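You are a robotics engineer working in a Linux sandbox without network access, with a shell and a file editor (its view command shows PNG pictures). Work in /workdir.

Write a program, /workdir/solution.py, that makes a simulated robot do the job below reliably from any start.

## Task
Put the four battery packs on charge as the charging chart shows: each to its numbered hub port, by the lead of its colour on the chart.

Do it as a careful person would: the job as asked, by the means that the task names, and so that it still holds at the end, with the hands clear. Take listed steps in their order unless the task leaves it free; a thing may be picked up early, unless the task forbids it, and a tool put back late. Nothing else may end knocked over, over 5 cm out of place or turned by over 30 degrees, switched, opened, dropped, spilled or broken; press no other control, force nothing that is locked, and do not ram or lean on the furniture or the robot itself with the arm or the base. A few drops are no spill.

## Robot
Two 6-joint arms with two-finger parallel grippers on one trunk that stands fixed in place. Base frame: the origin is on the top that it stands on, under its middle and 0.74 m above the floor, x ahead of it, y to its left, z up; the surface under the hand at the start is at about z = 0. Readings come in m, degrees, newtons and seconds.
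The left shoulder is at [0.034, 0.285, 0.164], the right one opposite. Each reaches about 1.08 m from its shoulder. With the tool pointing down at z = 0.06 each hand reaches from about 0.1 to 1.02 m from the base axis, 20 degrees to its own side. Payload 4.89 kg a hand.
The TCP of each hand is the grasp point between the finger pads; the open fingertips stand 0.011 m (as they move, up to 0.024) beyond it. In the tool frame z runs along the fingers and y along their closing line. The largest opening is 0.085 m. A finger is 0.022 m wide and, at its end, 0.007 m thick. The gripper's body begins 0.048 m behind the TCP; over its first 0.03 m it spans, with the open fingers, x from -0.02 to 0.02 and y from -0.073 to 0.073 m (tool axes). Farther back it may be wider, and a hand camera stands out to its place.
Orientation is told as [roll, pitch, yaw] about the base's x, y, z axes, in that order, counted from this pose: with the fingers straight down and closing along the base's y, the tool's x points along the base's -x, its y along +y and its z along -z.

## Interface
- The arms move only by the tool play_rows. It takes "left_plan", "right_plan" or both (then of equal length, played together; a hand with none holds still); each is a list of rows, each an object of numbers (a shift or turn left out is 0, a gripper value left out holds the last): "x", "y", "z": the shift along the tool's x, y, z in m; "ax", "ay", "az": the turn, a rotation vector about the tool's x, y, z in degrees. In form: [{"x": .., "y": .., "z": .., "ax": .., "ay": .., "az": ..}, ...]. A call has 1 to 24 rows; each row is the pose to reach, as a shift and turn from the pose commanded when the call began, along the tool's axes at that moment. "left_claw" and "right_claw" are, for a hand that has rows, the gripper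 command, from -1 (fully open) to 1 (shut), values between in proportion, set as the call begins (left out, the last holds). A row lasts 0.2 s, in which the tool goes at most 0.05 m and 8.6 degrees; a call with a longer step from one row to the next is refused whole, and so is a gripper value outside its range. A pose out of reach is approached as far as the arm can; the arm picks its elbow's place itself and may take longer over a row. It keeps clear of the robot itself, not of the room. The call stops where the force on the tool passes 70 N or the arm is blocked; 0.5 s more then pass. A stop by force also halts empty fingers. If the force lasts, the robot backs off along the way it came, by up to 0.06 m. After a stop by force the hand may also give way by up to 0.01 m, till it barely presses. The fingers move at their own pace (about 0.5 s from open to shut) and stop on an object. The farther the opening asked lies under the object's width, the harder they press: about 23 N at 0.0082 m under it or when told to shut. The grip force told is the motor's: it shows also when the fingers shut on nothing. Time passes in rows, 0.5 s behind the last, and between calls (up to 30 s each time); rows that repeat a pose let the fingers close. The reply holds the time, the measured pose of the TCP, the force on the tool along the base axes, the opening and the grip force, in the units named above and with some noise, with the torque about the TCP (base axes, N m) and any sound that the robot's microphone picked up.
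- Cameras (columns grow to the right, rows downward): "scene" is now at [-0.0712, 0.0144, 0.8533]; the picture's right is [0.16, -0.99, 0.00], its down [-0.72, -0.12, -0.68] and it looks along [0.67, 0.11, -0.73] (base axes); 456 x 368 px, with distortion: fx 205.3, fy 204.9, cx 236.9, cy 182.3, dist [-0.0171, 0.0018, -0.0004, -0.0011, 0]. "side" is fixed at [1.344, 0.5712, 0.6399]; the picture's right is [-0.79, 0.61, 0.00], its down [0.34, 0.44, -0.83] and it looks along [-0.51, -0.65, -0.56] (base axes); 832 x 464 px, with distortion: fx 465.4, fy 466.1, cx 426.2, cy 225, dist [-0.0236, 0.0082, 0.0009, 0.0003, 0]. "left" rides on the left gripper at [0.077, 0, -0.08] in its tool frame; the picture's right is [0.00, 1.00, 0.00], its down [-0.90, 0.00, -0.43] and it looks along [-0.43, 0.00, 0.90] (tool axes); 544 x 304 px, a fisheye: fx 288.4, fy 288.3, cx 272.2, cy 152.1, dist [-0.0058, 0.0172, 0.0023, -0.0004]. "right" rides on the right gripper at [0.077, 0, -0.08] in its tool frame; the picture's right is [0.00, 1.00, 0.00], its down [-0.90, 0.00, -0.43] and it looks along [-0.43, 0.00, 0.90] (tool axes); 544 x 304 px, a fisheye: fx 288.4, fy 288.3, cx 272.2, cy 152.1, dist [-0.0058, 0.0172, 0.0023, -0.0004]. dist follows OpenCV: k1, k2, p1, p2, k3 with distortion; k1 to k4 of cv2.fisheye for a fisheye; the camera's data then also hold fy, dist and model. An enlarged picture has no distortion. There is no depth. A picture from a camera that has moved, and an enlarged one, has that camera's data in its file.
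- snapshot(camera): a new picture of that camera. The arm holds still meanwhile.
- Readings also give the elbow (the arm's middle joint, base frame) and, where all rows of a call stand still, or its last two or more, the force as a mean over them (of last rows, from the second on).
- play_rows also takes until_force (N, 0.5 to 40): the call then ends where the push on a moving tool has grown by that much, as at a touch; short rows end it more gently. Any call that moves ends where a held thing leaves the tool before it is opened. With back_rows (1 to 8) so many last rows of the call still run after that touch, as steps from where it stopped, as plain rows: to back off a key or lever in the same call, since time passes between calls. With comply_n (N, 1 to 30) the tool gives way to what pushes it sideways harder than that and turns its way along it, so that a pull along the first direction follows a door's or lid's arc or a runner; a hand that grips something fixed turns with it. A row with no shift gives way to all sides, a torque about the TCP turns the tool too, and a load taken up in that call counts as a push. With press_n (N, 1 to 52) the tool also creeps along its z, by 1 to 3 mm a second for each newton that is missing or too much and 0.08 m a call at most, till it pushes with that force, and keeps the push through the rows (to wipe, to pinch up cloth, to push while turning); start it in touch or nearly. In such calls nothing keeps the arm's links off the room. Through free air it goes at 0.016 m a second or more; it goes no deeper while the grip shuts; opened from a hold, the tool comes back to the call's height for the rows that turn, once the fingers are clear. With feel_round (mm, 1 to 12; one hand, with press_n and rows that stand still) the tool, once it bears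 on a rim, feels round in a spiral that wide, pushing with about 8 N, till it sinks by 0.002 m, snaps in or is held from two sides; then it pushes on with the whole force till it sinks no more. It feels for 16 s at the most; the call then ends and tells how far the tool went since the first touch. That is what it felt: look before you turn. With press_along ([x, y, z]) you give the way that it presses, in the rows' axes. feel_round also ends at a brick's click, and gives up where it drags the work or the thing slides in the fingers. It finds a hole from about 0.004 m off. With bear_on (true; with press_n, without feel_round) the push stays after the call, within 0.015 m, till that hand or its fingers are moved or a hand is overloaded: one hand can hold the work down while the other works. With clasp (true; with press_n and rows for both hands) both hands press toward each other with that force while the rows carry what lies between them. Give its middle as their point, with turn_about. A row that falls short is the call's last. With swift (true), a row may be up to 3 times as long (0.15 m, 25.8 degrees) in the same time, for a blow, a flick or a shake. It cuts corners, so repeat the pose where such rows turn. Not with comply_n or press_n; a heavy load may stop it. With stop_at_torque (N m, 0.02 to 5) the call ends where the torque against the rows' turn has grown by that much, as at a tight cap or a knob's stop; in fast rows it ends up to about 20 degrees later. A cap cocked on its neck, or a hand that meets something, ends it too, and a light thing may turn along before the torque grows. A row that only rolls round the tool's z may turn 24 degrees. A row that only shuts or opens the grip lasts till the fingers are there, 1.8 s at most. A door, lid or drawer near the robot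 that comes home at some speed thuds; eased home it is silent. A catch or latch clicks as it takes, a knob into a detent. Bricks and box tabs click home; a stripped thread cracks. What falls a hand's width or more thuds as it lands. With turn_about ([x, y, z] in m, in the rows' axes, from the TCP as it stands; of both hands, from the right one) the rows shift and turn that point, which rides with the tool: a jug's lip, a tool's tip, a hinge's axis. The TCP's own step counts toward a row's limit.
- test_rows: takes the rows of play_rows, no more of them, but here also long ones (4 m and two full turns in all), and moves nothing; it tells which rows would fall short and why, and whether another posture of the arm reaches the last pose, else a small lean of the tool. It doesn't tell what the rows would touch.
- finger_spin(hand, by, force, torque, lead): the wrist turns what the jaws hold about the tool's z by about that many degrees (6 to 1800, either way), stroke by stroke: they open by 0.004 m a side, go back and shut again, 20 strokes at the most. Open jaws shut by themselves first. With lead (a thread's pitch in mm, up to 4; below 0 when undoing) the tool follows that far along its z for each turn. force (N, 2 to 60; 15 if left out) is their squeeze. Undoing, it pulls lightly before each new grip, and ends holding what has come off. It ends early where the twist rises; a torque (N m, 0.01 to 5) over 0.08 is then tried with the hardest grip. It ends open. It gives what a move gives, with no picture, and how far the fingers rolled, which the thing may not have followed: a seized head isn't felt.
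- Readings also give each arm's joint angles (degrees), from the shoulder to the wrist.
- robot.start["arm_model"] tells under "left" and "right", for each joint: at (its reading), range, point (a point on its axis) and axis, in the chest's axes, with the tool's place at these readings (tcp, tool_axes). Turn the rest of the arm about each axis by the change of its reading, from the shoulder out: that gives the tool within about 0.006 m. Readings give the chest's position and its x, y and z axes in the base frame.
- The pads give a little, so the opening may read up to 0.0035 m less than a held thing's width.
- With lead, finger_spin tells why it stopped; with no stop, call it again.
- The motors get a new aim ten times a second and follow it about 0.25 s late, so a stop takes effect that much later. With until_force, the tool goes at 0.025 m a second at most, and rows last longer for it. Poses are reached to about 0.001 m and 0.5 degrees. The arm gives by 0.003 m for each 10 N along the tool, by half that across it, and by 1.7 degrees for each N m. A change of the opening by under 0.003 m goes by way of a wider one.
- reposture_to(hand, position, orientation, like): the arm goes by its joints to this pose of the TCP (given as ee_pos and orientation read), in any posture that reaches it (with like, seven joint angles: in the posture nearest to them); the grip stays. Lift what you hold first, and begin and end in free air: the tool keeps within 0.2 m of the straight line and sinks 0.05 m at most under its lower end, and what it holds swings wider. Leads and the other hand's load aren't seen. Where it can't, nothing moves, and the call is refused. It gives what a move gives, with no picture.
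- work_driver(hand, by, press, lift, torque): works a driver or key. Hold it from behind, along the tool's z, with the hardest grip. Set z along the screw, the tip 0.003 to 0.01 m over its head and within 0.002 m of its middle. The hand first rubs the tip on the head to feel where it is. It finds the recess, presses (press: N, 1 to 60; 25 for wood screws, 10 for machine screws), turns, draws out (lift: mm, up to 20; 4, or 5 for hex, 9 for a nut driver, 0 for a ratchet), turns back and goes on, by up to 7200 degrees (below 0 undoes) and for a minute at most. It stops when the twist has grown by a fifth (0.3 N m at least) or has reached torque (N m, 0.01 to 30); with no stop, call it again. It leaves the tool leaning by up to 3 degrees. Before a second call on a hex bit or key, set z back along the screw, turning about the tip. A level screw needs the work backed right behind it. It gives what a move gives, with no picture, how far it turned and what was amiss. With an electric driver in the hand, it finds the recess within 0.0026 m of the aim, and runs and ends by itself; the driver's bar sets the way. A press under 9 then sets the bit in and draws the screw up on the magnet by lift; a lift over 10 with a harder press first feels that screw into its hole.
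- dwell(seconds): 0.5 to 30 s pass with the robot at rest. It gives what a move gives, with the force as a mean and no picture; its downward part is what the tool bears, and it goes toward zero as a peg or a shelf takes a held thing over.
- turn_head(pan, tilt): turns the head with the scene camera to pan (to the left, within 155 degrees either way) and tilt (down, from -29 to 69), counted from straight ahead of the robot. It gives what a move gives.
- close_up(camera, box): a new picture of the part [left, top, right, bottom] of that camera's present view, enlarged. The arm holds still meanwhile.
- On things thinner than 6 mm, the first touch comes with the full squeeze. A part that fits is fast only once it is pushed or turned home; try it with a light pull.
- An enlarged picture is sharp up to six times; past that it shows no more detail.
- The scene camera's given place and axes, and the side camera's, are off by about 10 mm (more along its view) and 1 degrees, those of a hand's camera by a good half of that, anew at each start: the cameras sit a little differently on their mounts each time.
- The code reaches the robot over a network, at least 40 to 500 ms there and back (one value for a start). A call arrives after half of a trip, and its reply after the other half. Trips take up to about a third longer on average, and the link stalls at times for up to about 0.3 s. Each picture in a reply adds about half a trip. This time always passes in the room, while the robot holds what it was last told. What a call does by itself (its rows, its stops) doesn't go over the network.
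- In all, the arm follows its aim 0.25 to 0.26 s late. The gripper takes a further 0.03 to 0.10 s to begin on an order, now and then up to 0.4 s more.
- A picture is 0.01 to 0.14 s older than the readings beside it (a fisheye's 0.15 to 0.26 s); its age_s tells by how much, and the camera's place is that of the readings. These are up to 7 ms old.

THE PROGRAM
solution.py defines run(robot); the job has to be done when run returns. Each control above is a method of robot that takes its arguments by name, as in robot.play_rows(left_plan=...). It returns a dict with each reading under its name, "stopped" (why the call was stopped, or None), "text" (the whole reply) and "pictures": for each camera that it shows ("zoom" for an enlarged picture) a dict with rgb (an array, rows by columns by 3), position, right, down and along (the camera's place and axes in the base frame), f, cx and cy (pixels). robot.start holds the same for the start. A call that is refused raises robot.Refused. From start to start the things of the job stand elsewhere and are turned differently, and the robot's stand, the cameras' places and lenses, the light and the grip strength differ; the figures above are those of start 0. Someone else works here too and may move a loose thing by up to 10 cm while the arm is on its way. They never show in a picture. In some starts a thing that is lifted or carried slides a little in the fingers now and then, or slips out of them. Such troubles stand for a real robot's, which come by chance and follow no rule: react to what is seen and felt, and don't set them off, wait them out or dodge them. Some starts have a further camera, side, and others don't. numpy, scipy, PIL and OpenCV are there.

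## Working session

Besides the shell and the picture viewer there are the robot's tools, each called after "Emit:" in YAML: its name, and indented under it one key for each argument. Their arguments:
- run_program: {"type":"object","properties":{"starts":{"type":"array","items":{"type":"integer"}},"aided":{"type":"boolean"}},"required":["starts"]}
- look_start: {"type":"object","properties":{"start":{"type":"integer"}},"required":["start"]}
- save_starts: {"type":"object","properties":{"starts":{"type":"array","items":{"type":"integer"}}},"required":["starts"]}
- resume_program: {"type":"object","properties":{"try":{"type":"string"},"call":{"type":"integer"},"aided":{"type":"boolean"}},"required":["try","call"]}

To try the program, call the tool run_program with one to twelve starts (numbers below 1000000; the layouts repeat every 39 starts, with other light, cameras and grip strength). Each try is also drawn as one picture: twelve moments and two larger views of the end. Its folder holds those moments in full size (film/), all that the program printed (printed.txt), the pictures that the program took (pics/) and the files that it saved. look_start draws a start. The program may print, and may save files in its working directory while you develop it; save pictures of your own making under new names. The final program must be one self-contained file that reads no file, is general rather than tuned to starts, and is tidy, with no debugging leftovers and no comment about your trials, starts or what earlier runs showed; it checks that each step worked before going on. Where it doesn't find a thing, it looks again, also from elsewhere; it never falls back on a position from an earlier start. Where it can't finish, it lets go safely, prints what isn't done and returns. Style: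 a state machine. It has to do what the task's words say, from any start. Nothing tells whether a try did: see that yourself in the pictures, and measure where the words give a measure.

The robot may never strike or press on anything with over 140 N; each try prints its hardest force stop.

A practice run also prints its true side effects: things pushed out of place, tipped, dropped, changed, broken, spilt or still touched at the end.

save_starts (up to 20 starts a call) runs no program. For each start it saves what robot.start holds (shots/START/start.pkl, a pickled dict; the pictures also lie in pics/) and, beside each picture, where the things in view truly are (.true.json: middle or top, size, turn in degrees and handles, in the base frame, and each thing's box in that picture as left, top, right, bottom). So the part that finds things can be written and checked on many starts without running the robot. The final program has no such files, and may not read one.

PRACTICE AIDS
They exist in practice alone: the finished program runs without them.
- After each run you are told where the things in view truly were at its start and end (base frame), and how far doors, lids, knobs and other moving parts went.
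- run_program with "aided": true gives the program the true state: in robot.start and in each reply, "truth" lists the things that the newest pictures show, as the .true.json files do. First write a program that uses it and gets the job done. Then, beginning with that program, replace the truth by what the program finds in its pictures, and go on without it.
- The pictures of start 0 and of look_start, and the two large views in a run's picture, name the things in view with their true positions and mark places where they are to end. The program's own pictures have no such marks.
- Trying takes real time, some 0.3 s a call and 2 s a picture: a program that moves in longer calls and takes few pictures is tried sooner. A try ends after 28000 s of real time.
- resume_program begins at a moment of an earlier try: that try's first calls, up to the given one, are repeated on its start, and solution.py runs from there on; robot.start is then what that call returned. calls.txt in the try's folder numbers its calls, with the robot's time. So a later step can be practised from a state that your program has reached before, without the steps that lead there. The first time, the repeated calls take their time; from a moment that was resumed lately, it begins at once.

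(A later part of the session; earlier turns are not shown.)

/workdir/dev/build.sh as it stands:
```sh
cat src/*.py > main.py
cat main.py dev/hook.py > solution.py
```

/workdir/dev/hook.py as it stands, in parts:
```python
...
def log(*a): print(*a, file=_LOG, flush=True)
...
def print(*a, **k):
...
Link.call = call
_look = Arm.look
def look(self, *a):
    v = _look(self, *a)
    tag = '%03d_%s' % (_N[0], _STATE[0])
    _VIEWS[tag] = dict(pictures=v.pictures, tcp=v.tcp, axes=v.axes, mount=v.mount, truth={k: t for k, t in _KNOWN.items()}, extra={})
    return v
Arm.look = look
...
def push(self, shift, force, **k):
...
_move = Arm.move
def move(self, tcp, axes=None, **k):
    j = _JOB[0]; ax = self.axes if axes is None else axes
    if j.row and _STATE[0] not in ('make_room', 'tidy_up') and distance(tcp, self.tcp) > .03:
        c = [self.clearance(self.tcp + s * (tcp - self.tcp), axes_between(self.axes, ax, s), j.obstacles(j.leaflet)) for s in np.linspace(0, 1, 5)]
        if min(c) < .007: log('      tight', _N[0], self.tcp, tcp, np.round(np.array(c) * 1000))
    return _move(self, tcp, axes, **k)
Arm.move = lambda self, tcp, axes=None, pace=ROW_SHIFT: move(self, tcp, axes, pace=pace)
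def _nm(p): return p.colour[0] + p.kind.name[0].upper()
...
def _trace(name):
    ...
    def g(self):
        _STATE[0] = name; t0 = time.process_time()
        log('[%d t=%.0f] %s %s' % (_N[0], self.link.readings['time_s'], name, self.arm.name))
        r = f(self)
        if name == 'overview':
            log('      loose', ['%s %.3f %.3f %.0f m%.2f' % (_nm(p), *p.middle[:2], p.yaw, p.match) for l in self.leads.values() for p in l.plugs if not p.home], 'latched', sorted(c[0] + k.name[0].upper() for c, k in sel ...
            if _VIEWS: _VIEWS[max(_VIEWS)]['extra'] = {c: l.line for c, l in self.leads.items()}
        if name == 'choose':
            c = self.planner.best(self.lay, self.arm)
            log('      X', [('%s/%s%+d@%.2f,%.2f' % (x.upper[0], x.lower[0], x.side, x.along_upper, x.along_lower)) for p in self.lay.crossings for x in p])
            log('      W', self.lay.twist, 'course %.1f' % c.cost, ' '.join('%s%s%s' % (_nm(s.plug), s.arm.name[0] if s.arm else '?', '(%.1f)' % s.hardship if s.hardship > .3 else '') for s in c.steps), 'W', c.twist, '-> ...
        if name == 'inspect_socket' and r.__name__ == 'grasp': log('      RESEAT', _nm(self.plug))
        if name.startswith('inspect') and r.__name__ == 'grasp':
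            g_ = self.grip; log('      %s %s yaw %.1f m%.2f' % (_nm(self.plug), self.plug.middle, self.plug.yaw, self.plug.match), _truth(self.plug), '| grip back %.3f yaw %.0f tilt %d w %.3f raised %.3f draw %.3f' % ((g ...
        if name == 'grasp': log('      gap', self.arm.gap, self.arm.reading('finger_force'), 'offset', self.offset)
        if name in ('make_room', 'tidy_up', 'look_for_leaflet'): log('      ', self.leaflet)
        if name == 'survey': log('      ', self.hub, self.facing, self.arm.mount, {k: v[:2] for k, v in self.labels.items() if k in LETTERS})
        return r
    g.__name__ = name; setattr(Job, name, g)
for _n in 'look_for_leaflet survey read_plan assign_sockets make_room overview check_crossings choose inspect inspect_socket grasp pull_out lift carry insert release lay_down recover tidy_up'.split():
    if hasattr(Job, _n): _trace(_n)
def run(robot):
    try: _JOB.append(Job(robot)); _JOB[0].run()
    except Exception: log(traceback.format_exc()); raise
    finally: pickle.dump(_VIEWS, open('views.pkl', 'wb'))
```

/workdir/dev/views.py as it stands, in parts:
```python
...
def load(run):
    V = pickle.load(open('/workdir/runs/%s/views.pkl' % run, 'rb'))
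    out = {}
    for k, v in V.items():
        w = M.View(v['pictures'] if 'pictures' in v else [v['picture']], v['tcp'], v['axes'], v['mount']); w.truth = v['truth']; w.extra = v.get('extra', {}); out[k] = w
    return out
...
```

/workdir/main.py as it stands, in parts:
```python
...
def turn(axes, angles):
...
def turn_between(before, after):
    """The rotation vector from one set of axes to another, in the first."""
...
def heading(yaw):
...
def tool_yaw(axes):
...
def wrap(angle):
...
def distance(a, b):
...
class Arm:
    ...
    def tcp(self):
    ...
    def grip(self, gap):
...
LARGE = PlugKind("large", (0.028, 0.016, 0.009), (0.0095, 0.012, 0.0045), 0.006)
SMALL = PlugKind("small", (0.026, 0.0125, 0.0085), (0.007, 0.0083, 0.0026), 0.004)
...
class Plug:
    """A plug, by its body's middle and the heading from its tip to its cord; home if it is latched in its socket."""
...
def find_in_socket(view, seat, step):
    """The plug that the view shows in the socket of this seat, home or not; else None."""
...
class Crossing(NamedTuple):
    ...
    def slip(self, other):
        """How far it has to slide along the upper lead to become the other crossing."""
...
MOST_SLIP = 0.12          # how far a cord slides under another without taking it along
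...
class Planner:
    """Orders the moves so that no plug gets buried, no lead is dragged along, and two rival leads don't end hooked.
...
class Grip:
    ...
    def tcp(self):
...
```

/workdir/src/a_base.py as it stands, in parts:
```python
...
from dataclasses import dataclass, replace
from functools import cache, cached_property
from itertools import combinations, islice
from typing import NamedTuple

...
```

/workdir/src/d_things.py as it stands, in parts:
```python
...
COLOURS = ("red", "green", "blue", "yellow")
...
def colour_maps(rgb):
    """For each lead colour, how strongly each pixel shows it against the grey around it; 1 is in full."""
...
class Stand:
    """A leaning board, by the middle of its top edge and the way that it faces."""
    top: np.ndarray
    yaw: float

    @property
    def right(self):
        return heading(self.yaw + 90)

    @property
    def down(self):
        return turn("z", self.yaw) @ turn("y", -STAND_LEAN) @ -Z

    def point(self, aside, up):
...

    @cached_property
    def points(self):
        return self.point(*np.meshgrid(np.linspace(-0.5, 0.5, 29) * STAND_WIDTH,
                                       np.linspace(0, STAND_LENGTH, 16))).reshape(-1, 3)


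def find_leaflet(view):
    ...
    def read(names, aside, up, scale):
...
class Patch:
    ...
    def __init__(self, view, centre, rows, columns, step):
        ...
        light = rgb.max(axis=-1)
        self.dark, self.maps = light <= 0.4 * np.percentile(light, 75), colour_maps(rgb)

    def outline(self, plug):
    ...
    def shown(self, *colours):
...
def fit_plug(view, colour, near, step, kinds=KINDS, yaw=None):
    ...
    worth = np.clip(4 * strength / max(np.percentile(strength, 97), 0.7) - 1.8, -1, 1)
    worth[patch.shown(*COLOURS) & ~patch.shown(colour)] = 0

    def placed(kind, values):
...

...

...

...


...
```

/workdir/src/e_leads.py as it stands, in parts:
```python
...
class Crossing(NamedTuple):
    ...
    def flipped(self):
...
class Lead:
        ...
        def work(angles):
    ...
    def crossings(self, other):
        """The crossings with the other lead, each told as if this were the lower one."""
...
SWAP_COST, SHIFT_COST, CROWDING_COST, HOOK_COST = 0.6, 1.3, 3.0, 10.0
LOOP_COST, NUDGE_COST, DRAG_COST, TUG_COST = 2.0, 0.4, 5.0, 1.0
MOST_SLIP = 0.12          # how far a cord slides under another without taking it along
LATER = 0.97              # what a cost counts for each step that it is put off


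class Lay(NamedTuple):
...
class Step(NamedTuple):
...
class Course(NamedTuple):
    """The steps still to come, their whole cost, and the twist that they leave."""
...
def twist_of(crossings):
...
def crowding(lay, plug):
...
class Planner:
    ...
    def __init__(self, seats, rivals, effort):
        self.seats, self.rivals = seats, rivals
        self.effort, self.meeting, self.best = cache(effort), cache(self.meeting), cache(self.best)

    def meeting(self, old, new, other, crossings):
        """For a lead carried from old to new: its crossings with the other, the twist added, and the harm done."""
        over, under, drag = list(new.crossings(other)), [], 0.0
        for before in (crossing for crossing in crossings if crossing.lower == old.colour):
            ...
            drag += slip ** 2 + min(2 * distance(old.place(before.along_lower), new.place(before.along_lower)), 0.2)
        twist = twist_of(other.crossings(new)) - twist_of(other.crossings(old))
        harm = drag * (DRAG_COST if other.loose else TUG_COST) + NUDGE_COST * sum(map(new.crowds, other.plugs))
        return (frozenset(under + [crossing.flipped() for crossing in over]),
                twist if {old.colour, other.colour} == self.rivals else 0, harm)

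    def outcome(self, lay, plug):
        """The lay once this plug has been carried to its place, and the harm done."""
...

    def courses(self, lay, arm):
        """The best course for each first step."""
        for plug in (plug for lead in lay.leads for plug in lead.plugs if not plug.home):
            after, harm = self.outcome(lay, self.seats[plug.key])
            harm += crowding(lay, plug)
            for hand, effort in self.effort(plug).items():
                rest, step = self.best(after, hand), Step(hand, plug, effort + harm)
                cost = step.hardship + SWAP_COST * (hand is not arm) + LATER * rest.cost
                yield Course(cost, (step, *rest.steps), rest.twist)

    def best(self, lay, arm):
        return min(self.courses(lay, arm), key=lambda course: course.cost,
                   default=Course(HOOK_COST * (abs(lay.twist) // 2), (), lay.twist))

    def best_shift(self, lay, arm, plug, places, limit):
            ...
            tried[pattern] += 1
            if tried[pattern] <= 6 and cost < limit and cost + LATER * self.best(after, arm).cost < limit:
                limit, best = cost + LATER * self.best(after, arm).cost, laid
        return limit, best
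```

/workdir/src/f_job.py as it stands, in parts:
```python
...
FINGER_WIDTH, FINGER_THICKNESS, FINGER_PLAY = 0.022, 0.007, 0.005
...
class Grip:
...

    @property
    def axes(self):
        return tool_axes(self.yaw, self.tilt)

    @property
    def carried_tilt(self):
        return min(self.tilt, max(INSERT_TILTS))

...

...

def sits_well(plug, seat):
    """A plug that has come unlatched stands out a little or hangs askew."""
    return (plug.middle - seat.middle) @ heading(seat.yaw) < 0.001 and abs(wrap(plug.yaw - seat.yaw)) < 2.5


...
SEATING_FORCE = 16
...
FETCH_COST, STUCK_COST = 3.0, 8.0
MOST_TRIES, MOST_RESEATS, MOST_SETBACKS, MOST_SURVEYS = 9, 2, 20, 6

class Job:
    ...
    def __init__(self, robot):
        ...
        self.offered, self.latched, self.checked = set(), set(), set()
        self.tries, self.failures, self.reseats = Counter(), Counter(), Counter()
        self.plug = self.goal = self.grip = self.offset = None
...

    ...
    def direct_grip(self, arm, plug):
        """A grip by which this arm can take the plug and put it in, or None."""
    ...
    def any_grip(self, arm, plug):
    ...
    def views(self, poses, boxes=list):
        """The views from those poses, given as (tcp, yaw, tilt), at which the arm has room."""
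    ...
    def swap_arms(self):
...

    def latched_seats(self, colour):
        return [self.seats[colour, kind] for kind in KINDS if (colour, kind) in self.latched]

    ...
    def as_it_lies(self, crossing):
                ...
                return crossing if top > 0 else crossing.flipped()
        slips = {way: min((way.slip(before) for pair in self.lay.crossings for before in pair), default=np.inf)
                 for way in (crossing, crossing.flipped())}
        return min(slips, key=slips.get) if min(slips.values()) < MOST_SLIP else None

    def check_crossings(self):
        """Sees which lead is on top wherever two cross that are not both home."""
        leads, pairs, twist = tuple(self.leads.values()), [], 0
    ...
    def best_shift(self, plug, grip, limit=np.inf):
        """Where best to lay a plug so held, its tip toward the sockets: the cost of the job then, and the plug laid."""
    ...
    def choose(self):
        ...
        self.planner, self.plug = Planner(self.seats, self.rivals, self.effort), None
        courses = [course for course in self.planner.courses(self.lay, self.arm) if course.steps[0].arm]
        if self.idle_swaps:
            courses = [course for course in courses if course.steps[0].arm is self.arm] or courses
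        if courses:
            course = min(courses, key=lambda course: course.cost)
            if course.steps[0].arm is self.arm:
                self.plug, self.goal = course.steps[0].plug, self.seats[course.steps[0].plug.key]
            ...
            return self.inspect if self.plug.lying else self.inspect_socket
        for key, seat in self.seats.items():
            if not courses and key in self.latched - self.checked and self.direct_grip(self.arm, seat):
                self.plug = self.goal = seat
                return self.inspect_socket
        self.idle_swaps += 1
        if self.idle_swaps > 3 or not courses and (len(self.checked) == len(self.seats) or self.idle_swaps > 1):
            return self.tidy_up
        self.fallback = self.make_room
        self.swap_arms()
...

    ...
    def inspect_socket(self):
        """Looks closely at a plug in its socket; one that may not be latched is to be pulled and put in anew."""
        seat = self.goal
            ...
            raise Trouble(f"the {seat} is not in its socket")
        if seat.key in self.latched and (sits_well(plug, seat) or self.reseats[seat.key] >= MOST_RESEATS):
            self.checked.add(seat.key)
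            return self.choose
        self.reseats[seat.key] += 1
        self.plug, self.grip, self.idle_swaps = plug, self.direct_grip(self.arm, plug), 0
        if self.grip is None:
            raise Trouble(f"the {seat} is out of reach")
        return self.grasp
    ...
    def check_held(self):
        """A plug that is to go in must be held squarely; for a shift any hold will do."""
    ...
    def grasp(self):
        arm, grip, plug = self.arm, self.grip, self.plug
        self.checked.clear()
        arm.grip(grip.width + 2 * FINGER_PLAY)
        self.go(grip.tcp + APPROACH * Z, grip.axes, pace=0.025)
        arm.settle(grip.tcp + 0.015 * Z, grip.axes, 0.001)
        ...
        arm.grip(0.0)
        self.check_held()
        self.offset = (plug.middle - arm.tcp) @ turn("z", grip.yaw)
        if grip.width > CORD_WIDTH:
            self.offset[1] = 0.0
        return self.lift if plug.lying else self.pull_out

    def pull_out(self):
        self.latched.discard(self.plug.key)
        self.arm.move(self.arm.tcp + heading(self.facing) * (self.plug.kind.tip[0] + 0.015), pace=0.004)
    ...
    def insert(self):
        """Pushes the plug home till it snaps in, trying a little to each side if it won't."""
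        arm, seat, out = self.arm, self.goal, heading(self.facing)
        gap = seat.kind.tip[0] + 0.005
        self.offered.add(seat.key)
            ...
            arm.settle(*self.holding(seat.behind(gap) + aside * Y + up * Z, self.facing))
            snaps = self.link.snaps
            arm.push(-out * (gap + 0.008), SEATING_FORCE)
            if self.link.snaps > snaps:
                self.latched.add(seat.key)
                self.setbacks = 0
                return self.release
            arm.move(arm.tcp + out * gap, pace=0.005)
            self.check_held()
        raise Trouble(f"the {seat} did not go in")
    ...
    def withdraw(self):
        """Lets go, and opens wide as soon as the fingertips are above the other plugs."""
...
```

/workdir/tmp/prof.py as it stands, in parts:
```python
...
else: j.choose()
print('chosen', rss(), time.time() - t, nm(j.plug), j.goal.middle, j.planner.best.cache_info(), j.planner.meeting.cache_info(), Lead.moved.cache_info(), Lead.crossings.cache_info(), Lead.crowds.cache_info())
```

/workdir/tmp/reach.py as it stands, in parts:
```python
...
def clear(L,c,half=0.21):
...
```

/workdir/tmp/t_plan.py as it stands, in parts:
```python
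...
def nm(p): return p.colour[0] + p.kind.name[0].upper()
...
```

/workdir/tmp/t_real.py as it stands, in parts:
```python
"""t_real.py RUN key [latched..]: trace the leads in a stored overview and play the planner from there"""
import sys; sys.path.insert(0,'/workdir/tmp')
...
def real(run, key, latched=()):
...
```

View /workdir/tmp/a.png

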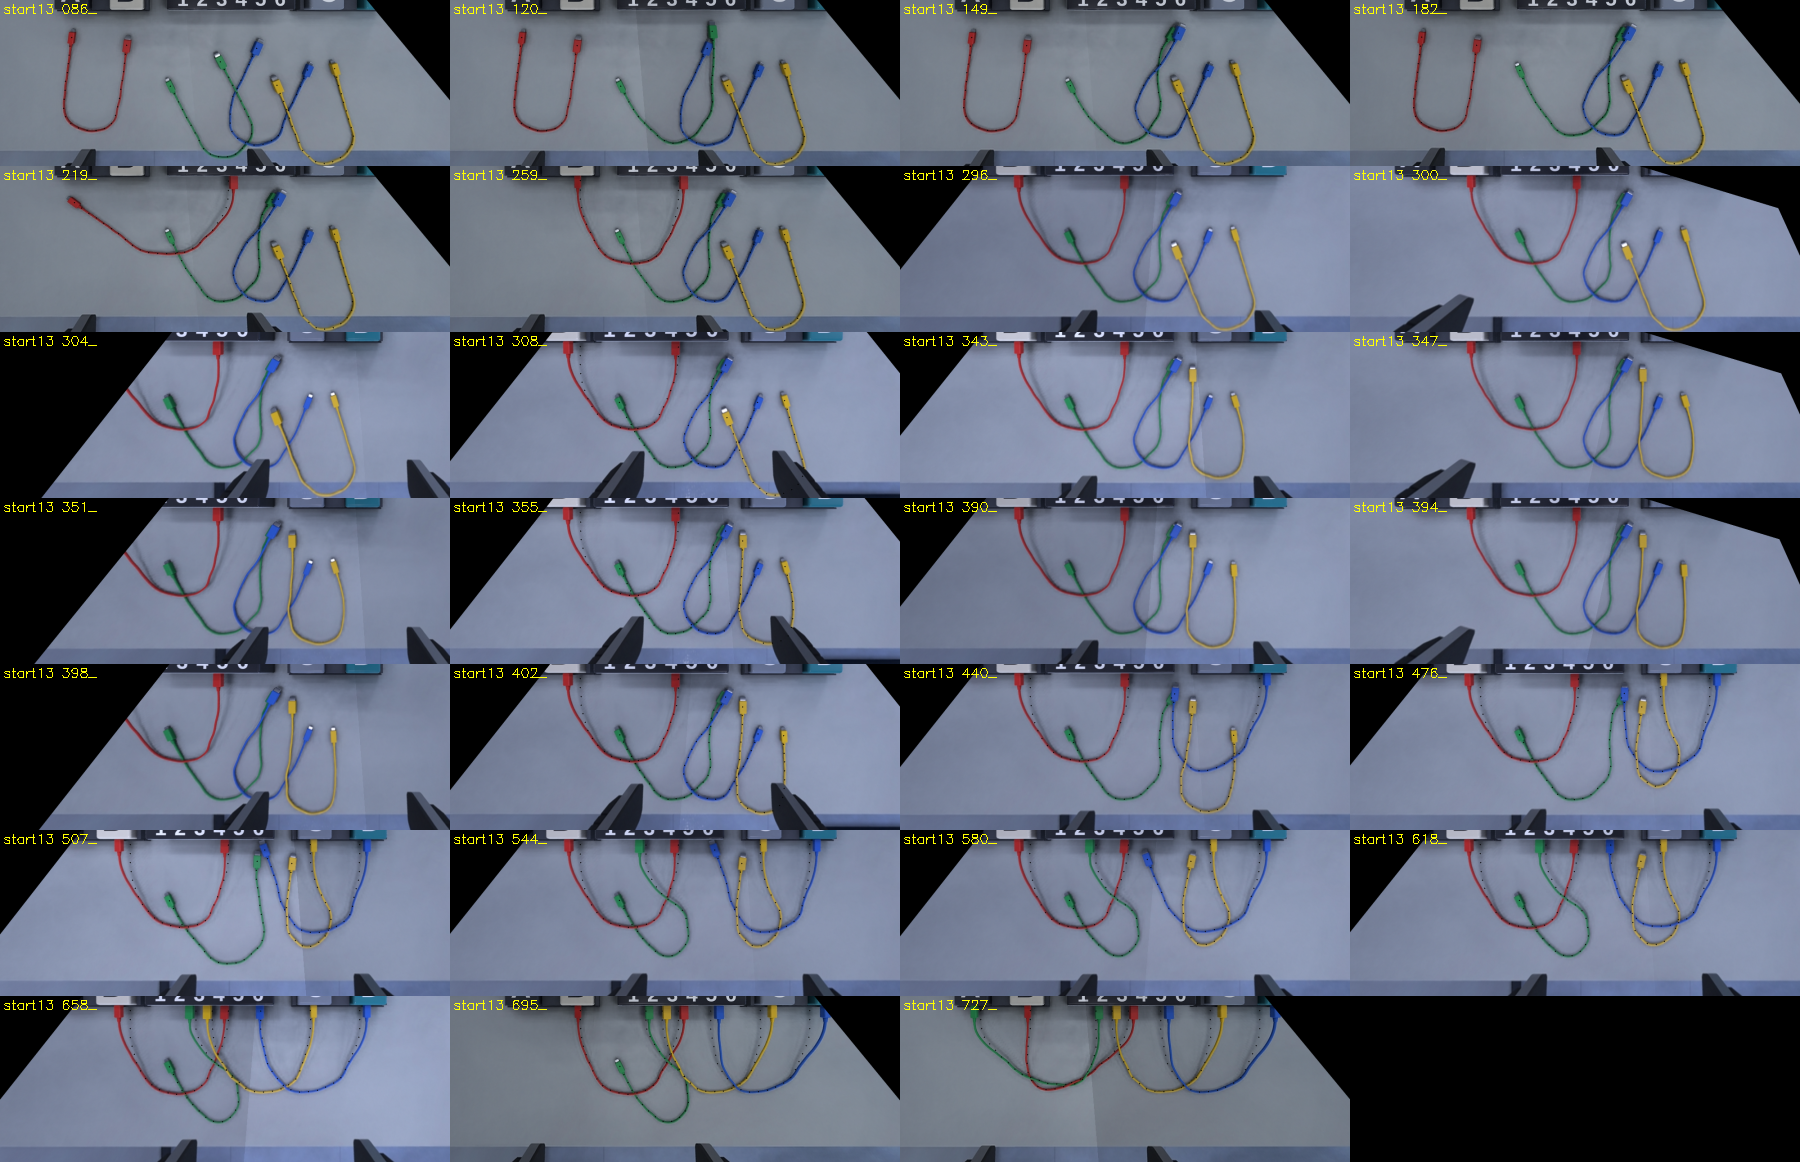

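```bash
cd /workdir && python - <<'EOF'
def sub(p, *pairs):
    s = open(p).read()
    for a, b in pairs:
        assert s.count(a) == 1, (p, s.count(a), a)
        s = s.replace(a, b)
    open(p, 'w').write(s)

sub('src/d_things.py',
("""        self.dark, self.maps = light <= 0.4 * np.percentile(light, 75), colour_maps(rgb)
""", """        self.unseen, self.dark, self.maps = light == 0, light <= 0.4 * np.percentile(light, 75), colour_maps(rgb)
"""),
("""    worth[patch.shown(*COLOURS) & ~patch.shown(colour)] = 0
""", """    worth[patch.unseen | patch.shown(*COLOURS) & ~patch.shown(colour)] = 0
"""))

sub('src/e_leads.py',
("""    @property
    def colour(self):
        return self.plugs[0].colour

    @property
    def loose(self):""", """    @cached_property
    def colour(self):
        return self.plugs[0].colour

    @cached_property
    def loose(self):"""),
("""        self.effort, self.meeting, self.best = cache(effort), cache(self.meeting), cache(self.best)

    def meeting(self, old, new, other, crossings):
        \"\"\"For a lead carried from old to new: its crossings with the other, the twist added, and the harm done.\"\"\"
""", """        self.effort, self.meeting = cache(effort), cache(self.meeting)
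        self.courses = lru_cache(PLANS_KEPT)(self.courses)

    def meeting(self, old, new, other, crossings):
        \"\"\"For a lead carried from old to new: its crossings with the other, the twist added, and the harm done.\"\"\"
"""),
("""        twist = twist_of(other.crossings(new)) - twist_of(other.crossings(old))
        harm = drag * (DRAG_COST if other.loose else TUG_COST) + NUDGE_COST * sum(map(new.crowds, other.plugs))
        return (frozenset(under + [crossing.flipped() for crossing in over]),
                twist if {old.colour, other.colour} == self.rivals else 0, harm)
""", """        harm = drag * (DRAG_COST if other.loose else TUG_COST) + NUDGE_COST * sum(map(new.crowds, other.plugs))
        twist = twist_of(other.crossings(new)) - twist_of(other.crossings(old))
        kept = (under if new.loose else []) + [crossing.flipped() for crossing in over if other.loose]
        return frozenset(kept), twist if {old.colour, other.colour} == self.rivals else 0, harm
"""),
("""    def courses(self, lay, arm):
        \"\"\"The best course for each first step.\"\"\"
        for plug in (plug for lead in lay.leads for plug in lead.plugs if not plug.home):
            after, harm = self.outcome(lay, self.seats[plug.key])
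            harm += crowding(lay, plug)
            for hand, effort in self.effort(plug).items():
                rest, step = self.best(after, hand), Step(hand, plug, effort + harm)
                cost = step.hardship + SWAP_COST * (hand is not arm) + LATER * rest.cost
                yield Course(cost, (step, *rest.steps), rest.twist)

    def best(self, lay, arm):
        return min(self.courses(lay, arm), key=lambda course: course.cost,
                   default=Course(HOOK_COST * (abs(lay.twist) // 2), (), lay.twist))
""", """    def courses(self, lay):
        \"\"\"For each arm, the best course that begins with a step of its own.\"\"\"
        found = {}
        for plug in (plug for lead in lay.leads for plug in lead.plugs if not plug.home):
            after, harm = self.outcome(lay, self.seats[plug.key])
            harm += crowding(lay, plug)
            for arm, effort in self.effort(plug).items():
                rest = self.best(after, arm)
                cost = effort + harm + LATER * rest.cost
                if arm not in found or cost < found[arm].cost:
                    found[arm] = Course(cost, (Step(arm, plug, effort + harm), *rest.steps), rest.twist)
        return found

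    def best(self, lay, arm):
        \"\"\"The best course with this arm at work.\"\"\"
        courses = (Course(course.cost + SWAP_COST * (first is not arm), course.steps, course.twist)
                   for first, course in self.courses(lay).items())
        return min(courses, key=attrgetter("cost"), default=Course(HOOK_COST * (abs(lay.twist) // 2), (), lay.twist))
"""),
("""LATER = 0.97              # what a cost counts for each step that it is put off
""", """LATER = 0.97              # what a cost counts for each step that it is put off
PLANS_KEPT = 8000
"""),
("""            if tried[pattern] <= 6 and cost < limit and cost + LATER * self.best(after, arm).cost < limit:
                limit, best = cost + LATER * self.best(after, arm).cost, laid
""", """            if tried[pattern] <= 6 and cost < limit:
                cost += LATER * self.best(after, arm).cost
                limit, best = (cost, laid) if cost < limit else (limit, best)
"""))
sub('src/a_base.py', ("from functools import cache, cached_property\nfrom itertools import combinations, islice\n", "from functools import cache, cached_property, lru_cache\nfrom itertools import combinations, islice\nfrom operator import attrgetter\n"))
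sub('src/f_job.py',
("""        courses = [course for course in self.planner.courses(self.lay, self.arm) if course.steps[0].arm]
        if self.idle_swaps:
            courses = [course for course in courses if course.steps[0].arm is self.arm] or courses
        if courses:
            course = min(courses, key=lambda course: course.cost)
""", """        courses = {arm: course for arm, course in self.planner.courses(self.lay).items() if arm}
        if courses:
            swap = np.inf if self.idle_swaps else SWAP_COST
            course = courses[min(courses, key=lambda arm: courses[arm].cost + (swap if arm is self.other else 0.0))]
"""))
EOF
sh dev/build.sh; export OMP_NUM_THREADS=1 OPENBLAS_NUM_THREADS=1; sed -i 's/j.planner.best.cache_info/j.planner.courses.cache_info/' tmp/prof.py; python tmp/prof.py 019_start14; python tmp/prof.py 019_start14 p | cut -c1-150 | tail -26 | head -22
```

```text
imports 91
traced 537
chosen 537 33.6964795589447 gS [ 0.81  -0.08   0.004] CacheInfo(hits=400206, misses=209714, maxsize=8000, currsize=8000) CacheInfo(hits=1695355, misses=9530, maxsize=None, currsize=9530) CacheInfo(hits=567927, misses=368, maxsize=None, currsize=368) CacheInfo(hits=586911, misses=9980, maxsize=None, currsize=9980) CacheInfo(hits=2286136, misses=6552, maxsize=None, currsize=6552)
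   ncalls  tottime  percall  cumtime  percall filename:lineno(function)
        1    0.000    0.000   68.541   68.541 {built-in method builtins.exec}
        1    0.000    0.000   68.541   68.541 <string>:1(<module>)
        1    0.000    0.000   68.541   68.541 /workdir/main.py:1418(choose)
        1    0.000    0.000   66.051   66.051 /workdir/main.py:1406(weigh_shifts)
        4    0.004    0.001   65.380   16.345 /workdir/main.py:1395(best_shift)
209714/61    6.602    0.000   62.894    1.031 /workdir/main.py:981(courses)
        4    0.004    0.001   62.839   15.710 /workdir/main.py:1000(best_shift)
609919/68    5.132    0.000   62.665    0.922 /workdir/main.py:994(best)
   568295   10.074    0.000   28.189    0.000 /workdir/main.py:970(outcome)
636631/624042    1.281    0.000   18.949    0.000 {built-in method builtins.min}
     1224    0.035    0.000   15.567    0.013 /workdir/main.py:1142(room)
     1839    0.026    0.000   14.843    0.008 /workdir/main.py:1147(<genexpr>)
     1226    2.937    0.002   14.481    0.012 /workdir/main.py:204(clearance)
      113    0.004    0.000   12.435    0.110 /workdir/main.py:1172(effort)
      368    0.036    0.000    9.316    0.025 /workdir/main.py:786(moved)
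      226    0.014    0.000    8.522    0.038 /workdir/main.py:1150(direct_grip)
     9530    0.513    0.000    6.368    0.001 /workdir/main.py:955(meeting)
```

```bash
cd /workdir && cat > dev/sub.py <<'EOF'
def sub(p, *pairs):
    s = open(p).read()
    for a, b in pairs:
        assert s.count(a) == 1, (p, s.count(a), a)
        s = s.replace(a, b)
    open(p, 'w').write(s)
EOF
python - <<'EOF'
import sys; sys.path.insert(0, 'dev')
from sub import sub
sub('src/f_job.py',
('''def sits_well(plug, seat):
    """A plug that has come unlatched stands out a little or hangs askew."""
    return (plug.middle - seat.middle) @ heading(seat.yaw) < 0.001 and abs(wrap(plug.yaw - seat.yaw)) < 2.5
''', '''def sits_straight(plug, seat):
    return distance(plug.middle, seat.middle) < 0.004 and abs(wrap(plug.yaw - seat.yaw)) < 7
'''),
("MOST_TRIES, MOST_RESEATS, MOST_SETBACKS, MOST_SURVEYS = 9, 2, 20, 6", "MOST_TRIES, MOST_CHECKS, MOST_SETBACKS, MOST_SURVEYS = 9, 4, 20, 6"),
("self.tries, self.failures, self.reseats = Counter()", "self.tries, self.failures, self.checks = Counter()"),
('''        slips = {way: min((way.slip(before) for pair in self.lay.crossings for before in pair), default=np.inf)
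                 for way in (crossing, crossing.flipped())}
        return min(slips, key=slips.get) if min(slips.values()) < MOST_SLIP else None
''', '''        slips = {way: min((way.slip(before) for pair in self.lay.crossings for before in pair), default=np.inf)
                 for way in (crossing, crossing.flipped())}
        if min(slips.values()) < MOST_SLIP:
            return min(slips, key=slips.get)
        return next((way for way in slips if not self.leads[way.lower].loose), None)
'''),
('''        for key, seat in self.seats.items():
            if not courses and key in self.latched - self.checked and self.direct_grip(self.arm, seat):
                self.plug = self.goal = seat
                return self.inspect_socket
        self.idle_swaps += 1
        if self.idle_swaps > 3 or not courses and (len(self.checked) == len(self.seats) or self.idle_swaps > 1):
            return self.tidy_up
''', '''        unchecked = [seat for key, seat in self.seats.items()
                     if key in self.latched - self.checked and self.checks[key] < MOST_CHECKS]
        for seat in unchecked if not courses else []:
            if self.direct_grip(self.arm, seat):
                self.plug = self.goal = seat
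                self.checks[seat.key] += 1
                return self.inspect_socket
        self.idle_swaps += 1
        if self.idle_swaps > 3 or not courses and not unchecked and (self.all_latched or self.idle_swaps > 1):
            return self.tidy_up
'''),
('''        """Looks closely at a plug in its socket; one that may not be latched is to be pulled and put in anew."""''',
 '''        """Looks closely at a plug in its socket: one that seems home is to be pressed, any other put in anew."""'''),
('''        if seat.key in self.latched and (sits_well(plug, seat) or self.reseats[seat.key] >= MOST_RESEATS):
            self.checked.add(seat.key)
            return self.choose
        self.reseats[seat.key] += 1
        self.plug, self.grip, self.idle_swaps = plug, self.direct_grip(self.arm, plug), 0
        if self.grip is None:
''', '''        self.plug = seat if seat.key in self.latched and sits_straight(plug, seat) else plug
        self.grip, self.idle_swaps = self.direct_grip(self.arm, self.plug), 0
        if self.grip is None:
'''),
('''        self.checked.clear()
        arm.grip(grip.width + 2 * FINGER_PLAY)
''', '''        if not plug.home:
            self.checked.clear()
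        arm.grip(grip.width + 2 * FINGER_PLAY)
'''),
('''        self.check_held()
        self.offset = (plug.middle - arm.tcp) @ turn("z", grip.yaw)
''', '''        self.check_held()
        if plug.home:
            return self.press_home
        self.offset = (plug.middle - arm.tcp) @ turn("z", grip.yaw)
'''),
('''    def pull_out(self):
''', '''    def snaps_in(self, depth):
        """Pushes the held plug into its socket; tells whether it was heard to snap in."""
        snaps = self.link.snaps
        self.arm.push(-heading(self.facing) * (depth + 0.008), SEATING_FORCE)
        return self.link.snaps > snaps

    def press_home(self):
        """A plug that has worked loose snaps in again when it is pressed, and is then checked once more."""
        if self.snaps_in(0.002):
            print(f"the {self.plug} had worked loose and was pressed home")
        else:
            self.checked.add(self.plug.key)
        self.withdraw()
        return self.choose

    def pull_out(self):
'''),
('''        arm, seat, out = self.arm, self.goal, heading(self.facing)
''', '''        arm, seat = self.arm, self.goal
'''),
('''            snaps = self.link.snaps
            arm.push(-out * (gap + 0.008), SEATING_FORCE)
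            if self.link.snaps > snaps:
''', '''            if self.snaps_in(gap):
'''),
("            arm.move(arm.tcp + out * gap, pace=0.005)\n", "            arm.move(arm.tcp + heading(self.facing) * gap, pace=0.005)\n"),
('''    def latched_seats(self, colour):
''', '''    @property
    def all_latched(self):
        return len(self.latched) == len(self.seats)

    def latched_seats(self, colour):
'''),
('''            swap = np.inf if self.idle_swaps else SWAP_COST
''', '''            swap = np.inf if self.idle_swaps else SWAP_COST
'''))
sub('dev/hook.py',
("""    _VIEWS[tag] = dict(pictures=v.pictures, tcp=v.tcp, axes=v.axes, mount=v.mount, truth={k: t for k, t in _KNOWN.items()}, extra={})
""", """    _save(tag, dict(pictures=v.pictures, tcp=v.tcp, axes=v.axes, mount=v.mount, truth={k: t for k, t in _KNOWN.items()}, extra={})); _VIEWS['last'] = tag
"""),
("_look = Arm.look\n", "_VF = open('views.pkl', 'wb')\ndef _save(*a): pickle.dump(a, _VF); _VF.flush()\n_look = Arm.look\n"),
("if _VIEWS: _VIEWS[max(_VIEWS)]['extra'] = {c: l.line for c, l in self.leads.items()}", "if _VIEWS: _save(_VIEWS['last'], dict(extra={c: l.line for c, l in self.leads.items()}))"),
("    finally: pickle.dump(_VIEWS, open('views.pkl', 'wb'))\n", "    finally: import resource; log('peak MB', resource.getrusage(resource.RUSAGE_SELF).ru_maxrss // 1024, 'cpu', time.process_time())\n"),
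("if name == 'inspect_socket' and r.__name__ == 'grasp': log(", "if name == 'inspect_socket' and not self.plug.home: log("),
("if name.startswith('inspect') and r.__name__ == 'grasp':\n", "if name.startswith('inspect') and not self.plug.home:\n"),
("grasp pull_out", "grasp press_home pull_out"),
("    return _move(self, tcp, axes, **k)\n", "    p0 = self.tcp\n    try: return _move(self, tcp, axes, **k)\n    except Trouble: log('      MOVE', p0, '->', tcp, 'yaw', tool_yaw(ax), 'now', self.tcp, turn_between(self.axes, ax), self.link.readings['text'][:300].replace('\\n', ' ')); raise\n"))
sub('dev/views.py',
("""    V = pickle.load(open('/workdir/runs/%s/views.pkl' % run, 'rb'))
""", """    f = open('/workdir/runs/%s/views.pkl' % run, 'rb'); V = pickle.load(f)
    if isinstance(V, tuple):
        V = {V[0]: V[1]}
        while True:
            try: k, d = pickle.load(f)
            except Exception: break
            V.setdefault(k, {}).update(d)
"""))
EOF
sh dev/build.sh; sed -n '/def best_shift(self, plug, grip/,/def close_views/p' src/f_job.py
cat > tmp/t_arms.py <<'EOF'
import sys; sys.path.insert(0,'/workdir/tmp')
from t_real import *
for run in sys.argv[1:]:
    V = load(run); key = [k for k in V if 'overview' in k][0]; del V
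    j, v = real(run, key); j.planner = Planner(j.seats, j.rivals, j.effort); c = j.planner.best(j.lay, j.arm)
    print(run, '%.1f' % c.cost, ' '.join('%s%s(%.1f)' % (nm(s.plug), s.arm.name[0], s.hardship) for s in c.steps), c.twist)
    for _ in range(2):
        out = []
        for plug in (p for l in j.lay.leads for p in l.plugs if p.colour != 'red'):
            g = j.any_grip(j.arm, plug)
            if g:
                cost, laid = j.best_shift(plug, g, c.cost)
                if laid: out.append('%s %.1f %s' % (nm(plug), cost, laid.middle[:2]))
        print('   ', j.arm.name, ' | '.join(out), flush=True); j.swap_arms()
EOF
export OMP_NUM_THREADS=1 OPENBLAS_NUM_THREADS=1; (timeout 560 python tmp/t_arms.py 020_start13 019_start14 020_start30 > tmp/p0.txt &  timeout 560 python tmp/t_arms.py 020_start28 020_start33 020_start31 > tmp/p1.txt; wait); cat tmp/p0.txt tmp/p1.txt
```

```text
    def best_shift(self, plug, grip, limit=np.inf):
        """Where best to lay a plug so held, its tip toward the sockets: the cost of the job then, and the plug laid."""
        turning = np.clip(grip.yaw + self.facing - plug.yaw, -100, 100) - grip.yaw
        hold = turn("z", turning) @ (grip.point - plug.middle)
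        y = plug.middle[1] + np.clip(self.seats[plug.key].middle[1] - plug.middle[1], -0.03, 0.03)
        area = grid(np.array([self.row.face + 0.095, round(y, 2), LYING_HEIGHT]), 0.12, 0.27, 0.03)
        grip = replace(grip, yaw=grip.yaw + turning, tilt=grip.carried_tilt)
        places = [replace(plug, middle=place, yaw=wrap(plug.yaw + turning)) for place in area.reshape(-1, 3)
                  if self.room(self.arm, replace(grip, point=place + hold)) > MARGIN]
        return self.planner.best_shift(self.lay, self.arm, plug, filter(self.leads[plug.colour].spans, places), limit)

    def weigh_shifts(self, course):
        """Takes up a shift instead of the course's first step, if one of them makes the rest easier by enough."""
        cost, hard = course.cost, {step.plug.key for step in course.steps if step.hardship > SHIFT_COST}
        if hard or abs(course.twist) > 1:
            hard |= {(colour, kind) for pair in self.lay.crossings for crossing in pair
                     for colour in (crossing.lower, crossing.upper) for kind in KINDS}
        for plug in (plug for lead in self.lay.leads for plug in lead.plugs if plug.key in hard):
            grip, weariness = self.any_grip(self.arm, plug), 0.5 * self.tries[plug.key]
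            shifted, laid = self.best_shift(plug, grip, cost - weariness) if grip else (cost, None)
            if laid:
                cost, self.plug, self.goal = shifted + weariness, plug, laid

    def choose(self):
        """Picks the plug to put in, to lay elsewhere or to check next, or leaves the turn to the other arm."""
        self.planner, self.plug = Planner(self.seats, self.rivals, self.effort), None
        courses = {arm: course for arm, course in self.planner.courses(self.lay).items() if arm}
        if courses:
            swap = np.inf if self.idle_swaps else SWAP_COST
            course = courses[min(courses, key=lambda arm: courses[arm].cost + (swap if arm is self.other else 0.0))]
            if course.steps[0].arm is self.arm:
                self.plug, self.goal = course.steps[0].plug, self.seats[course.steps[0].plug.key]
            self.weigh_shifts(course)
        if self.plug:
            self.idle_swaps = 0
            self.tries[self.plug.key] += 1
            return self.inspect if self.plug.lying else self.inspect_socket
        unchecked = [seat for key, seat in self.seats.items()
                     if key in self.latched - self.checked and self.checks[key] < MOST_CHECKS]
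        for seat in unchecked if not courses else []:
            if self.direct_grip(self.arm, seat):
                self.plug = self.goal = seat
                self.checks[seat.key] += 1
                return self.inspect_socket
        self.idle_swaps += 1
        if self.idle_swaps > 3 or not courses and not unchecked and (self.all_latched or self.idle_swaps > 1):
            return self.tidy_up
        self.fallback = self.make_room
        self.swap_arms()
        return self.make_room

    def close_views(self, plug):
020_start13 25.5 gLr(2.0) gSr(6.2) rLr(0.9) rSr(2.9) yLl(3.0) ySl(0.3) bSl(3.0) bLl(0.2) 2
    right bL 24.9 [0.78 0.01] | gL 19.1 [0.78 0.04] | gS 23.1 [ 0.78 -0.19]
    left bL 25.5 [0.78 0.01] | bS 23.4 [0.87 0.17] | yL 22.2 [0.84 0.11] | yS 25.4 [0.87 0.26]
019_start14 21.5 bSl(6.7) bLr(0.4) gLr(0.0) rLr(0.4) rSr(0.0) gSr(2.3) yLl(3.0) ySl(0.0) -2
    right bS 19.6 [0.78 0.09] | gS 13.8 [ 0.81 -0.08]
    left bS 21.0 [0.84 0.06] | yL 18.5 [0.84 0.28]
  unknown Crossing(lower='blue', upper='yellow', side=-1, along_lower=np.float64(0.33537724599139346), along_upper=np.float64(0.1690781004571633))
  unknown Crossing(lower='blue', upper='yellow', side=1, along_lower=np.float64(0.3379903411290589), along_upper=np.float64(0.16650146135550595))
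020_start30 2.7 bLr(0.0) gLr(0.0) rLr(0.0) rSr(0.0) gSr(2.3) yLl(0.0) ySl(0.0) bSl(0.2) 0
    right 
    left 
020_start28 19.1 bLr(5.4) gLr(0.0) gSr(0.0) rLr(0.3) rSr(1.1) bSl(0.4) yLl(3.3) ySl(1.2) 2
    right gL 14.9 [ 0.81 -0.03]
    left bS 17.9 [0.78 0.14] | yL 18.0 [0.84 0.14]
020_start33 17.2 gSr(6.0) bLr(0.0) gLr(0.0) rLr(0.5) rSr(1.1) bSl(0.0) yLl(0.6) ySl(1.1) 2
    right 
    left bS 17.0 [0.84 0.25]
020_start31 13.2 gLr(3.0) gSr(0.0) rLr(0.3) rSr(1.2) bLr(3.6) bSl(6.0) yLl(0.0) ySl(0.0) 0
    right bL 11.4 [0.81 0.03] | gL 11.2 [ 0.87 -0.07]
    left bL 11.6 [0.84 0.03] | gL 11.9 [ 0.81 -0.04] | yL 12.1 [0.78 0.2 ] | yS 13.2 [0.84 0.29]
```

```bash
cd /workdir && export OMP_NUM_THREADS=1 OPENBLAS_NUM_THREADS=1; sh dev/build.sh && mkdir -p old/src_021 && cp src/*.py old/src_021/ && (cd /tmp && python -c "import sys; sys.path.insert(0,'/workdir'); import solution") && awk 'length>120' main.py; python - <<'EOF'
import sys; sys.path.insert(0,'dev')
from views import *
from main import *
SEAT = {('green', SMALL): -.31, ('red', SMALL): -.2, ('yellow', SMALL): .2, ('blue', SMALL): .31, ('green', LARGE): -.054, ('yellow', LARGE): -.018, ('red', LARGE): .018, ('blue', LARGE): .09}
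for run,hy in (('020_start1',-.05),('020_start7',-.05),('020_start28',-.1)):
    V=load(run); seen=set(); out=[]
    for k,v in V.items():
        if 'inspect_socket' not in k or tuple(np.round(v.tcp,2)) in seen: continue
        seen.add(tuple(np.round(v.tcp,2)))
        key=min(SEAT,key=lambda q:abs(hy+SEAT[q]-v.tcp[1])); seat=Plug(*key,np.array([.7305+key[1].body[0]/2,hy+SEAT[key],.028]),0.,True)
        p=find_in_socket(v,seat,.00025); out.append('%s %s'%(key[0][0]+key[1].name[0], p and '%.1f/%.1f'%((p.middle-seat.middle)[0]*1000,p.yaw)))
    print(run,out)
EOF
timeout 300 python tmp/t_plan.py 0,1; rm -rf runs/00* runs/01[0-7]*
```

```text
020_start1 ['gl -0.8/0.2', 'gl -1.2/0.5', 'rl 0.0/-0.0', 'yl 1.1/0.6', 'yl 1.1/0.7', 'rl 0.0/0.5', 'ys -0.6/0.6', 'bl 0.1/0.1', 'bs -0.7/-0.3', 'gs -0.9/0.7', 'rs -0.3/0.2']
020_start7 ['gl -1.3/-0.1', 'gl -1.4/0.4', 'rl 0.1/-0.0', 'yl 1.1/0.0', 'rl 0.0/0.1', 'ys -0.6/-0.2', 'bl -0.5/-0.1', 'bs -0.8/-0.1', 'gs -1.0/0.3', 'rs -0.3/0.4']
020_start28 ['rl -0.5/-0.0', 'rl -0.5/0.1', 'yl -1.0/1.0', 'yl -1.1/0.2', 'ys -0.7/0.0', 'bl -0.4/-0.0', 'bs -0.9/-0.1', 'gl -0.2/0.0', 'gs -1.1/0.2', 'rs -0.5/0.5']
0  W+0: gL gS bL rL(0.6) rS(1.1) | yL yS> bS yS W+0 16s worst 5.8
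1  W+0: gL gS rL rS(1.1) | yL> bL bS(1.0) yL yS W+0 12s worst 5.4
```

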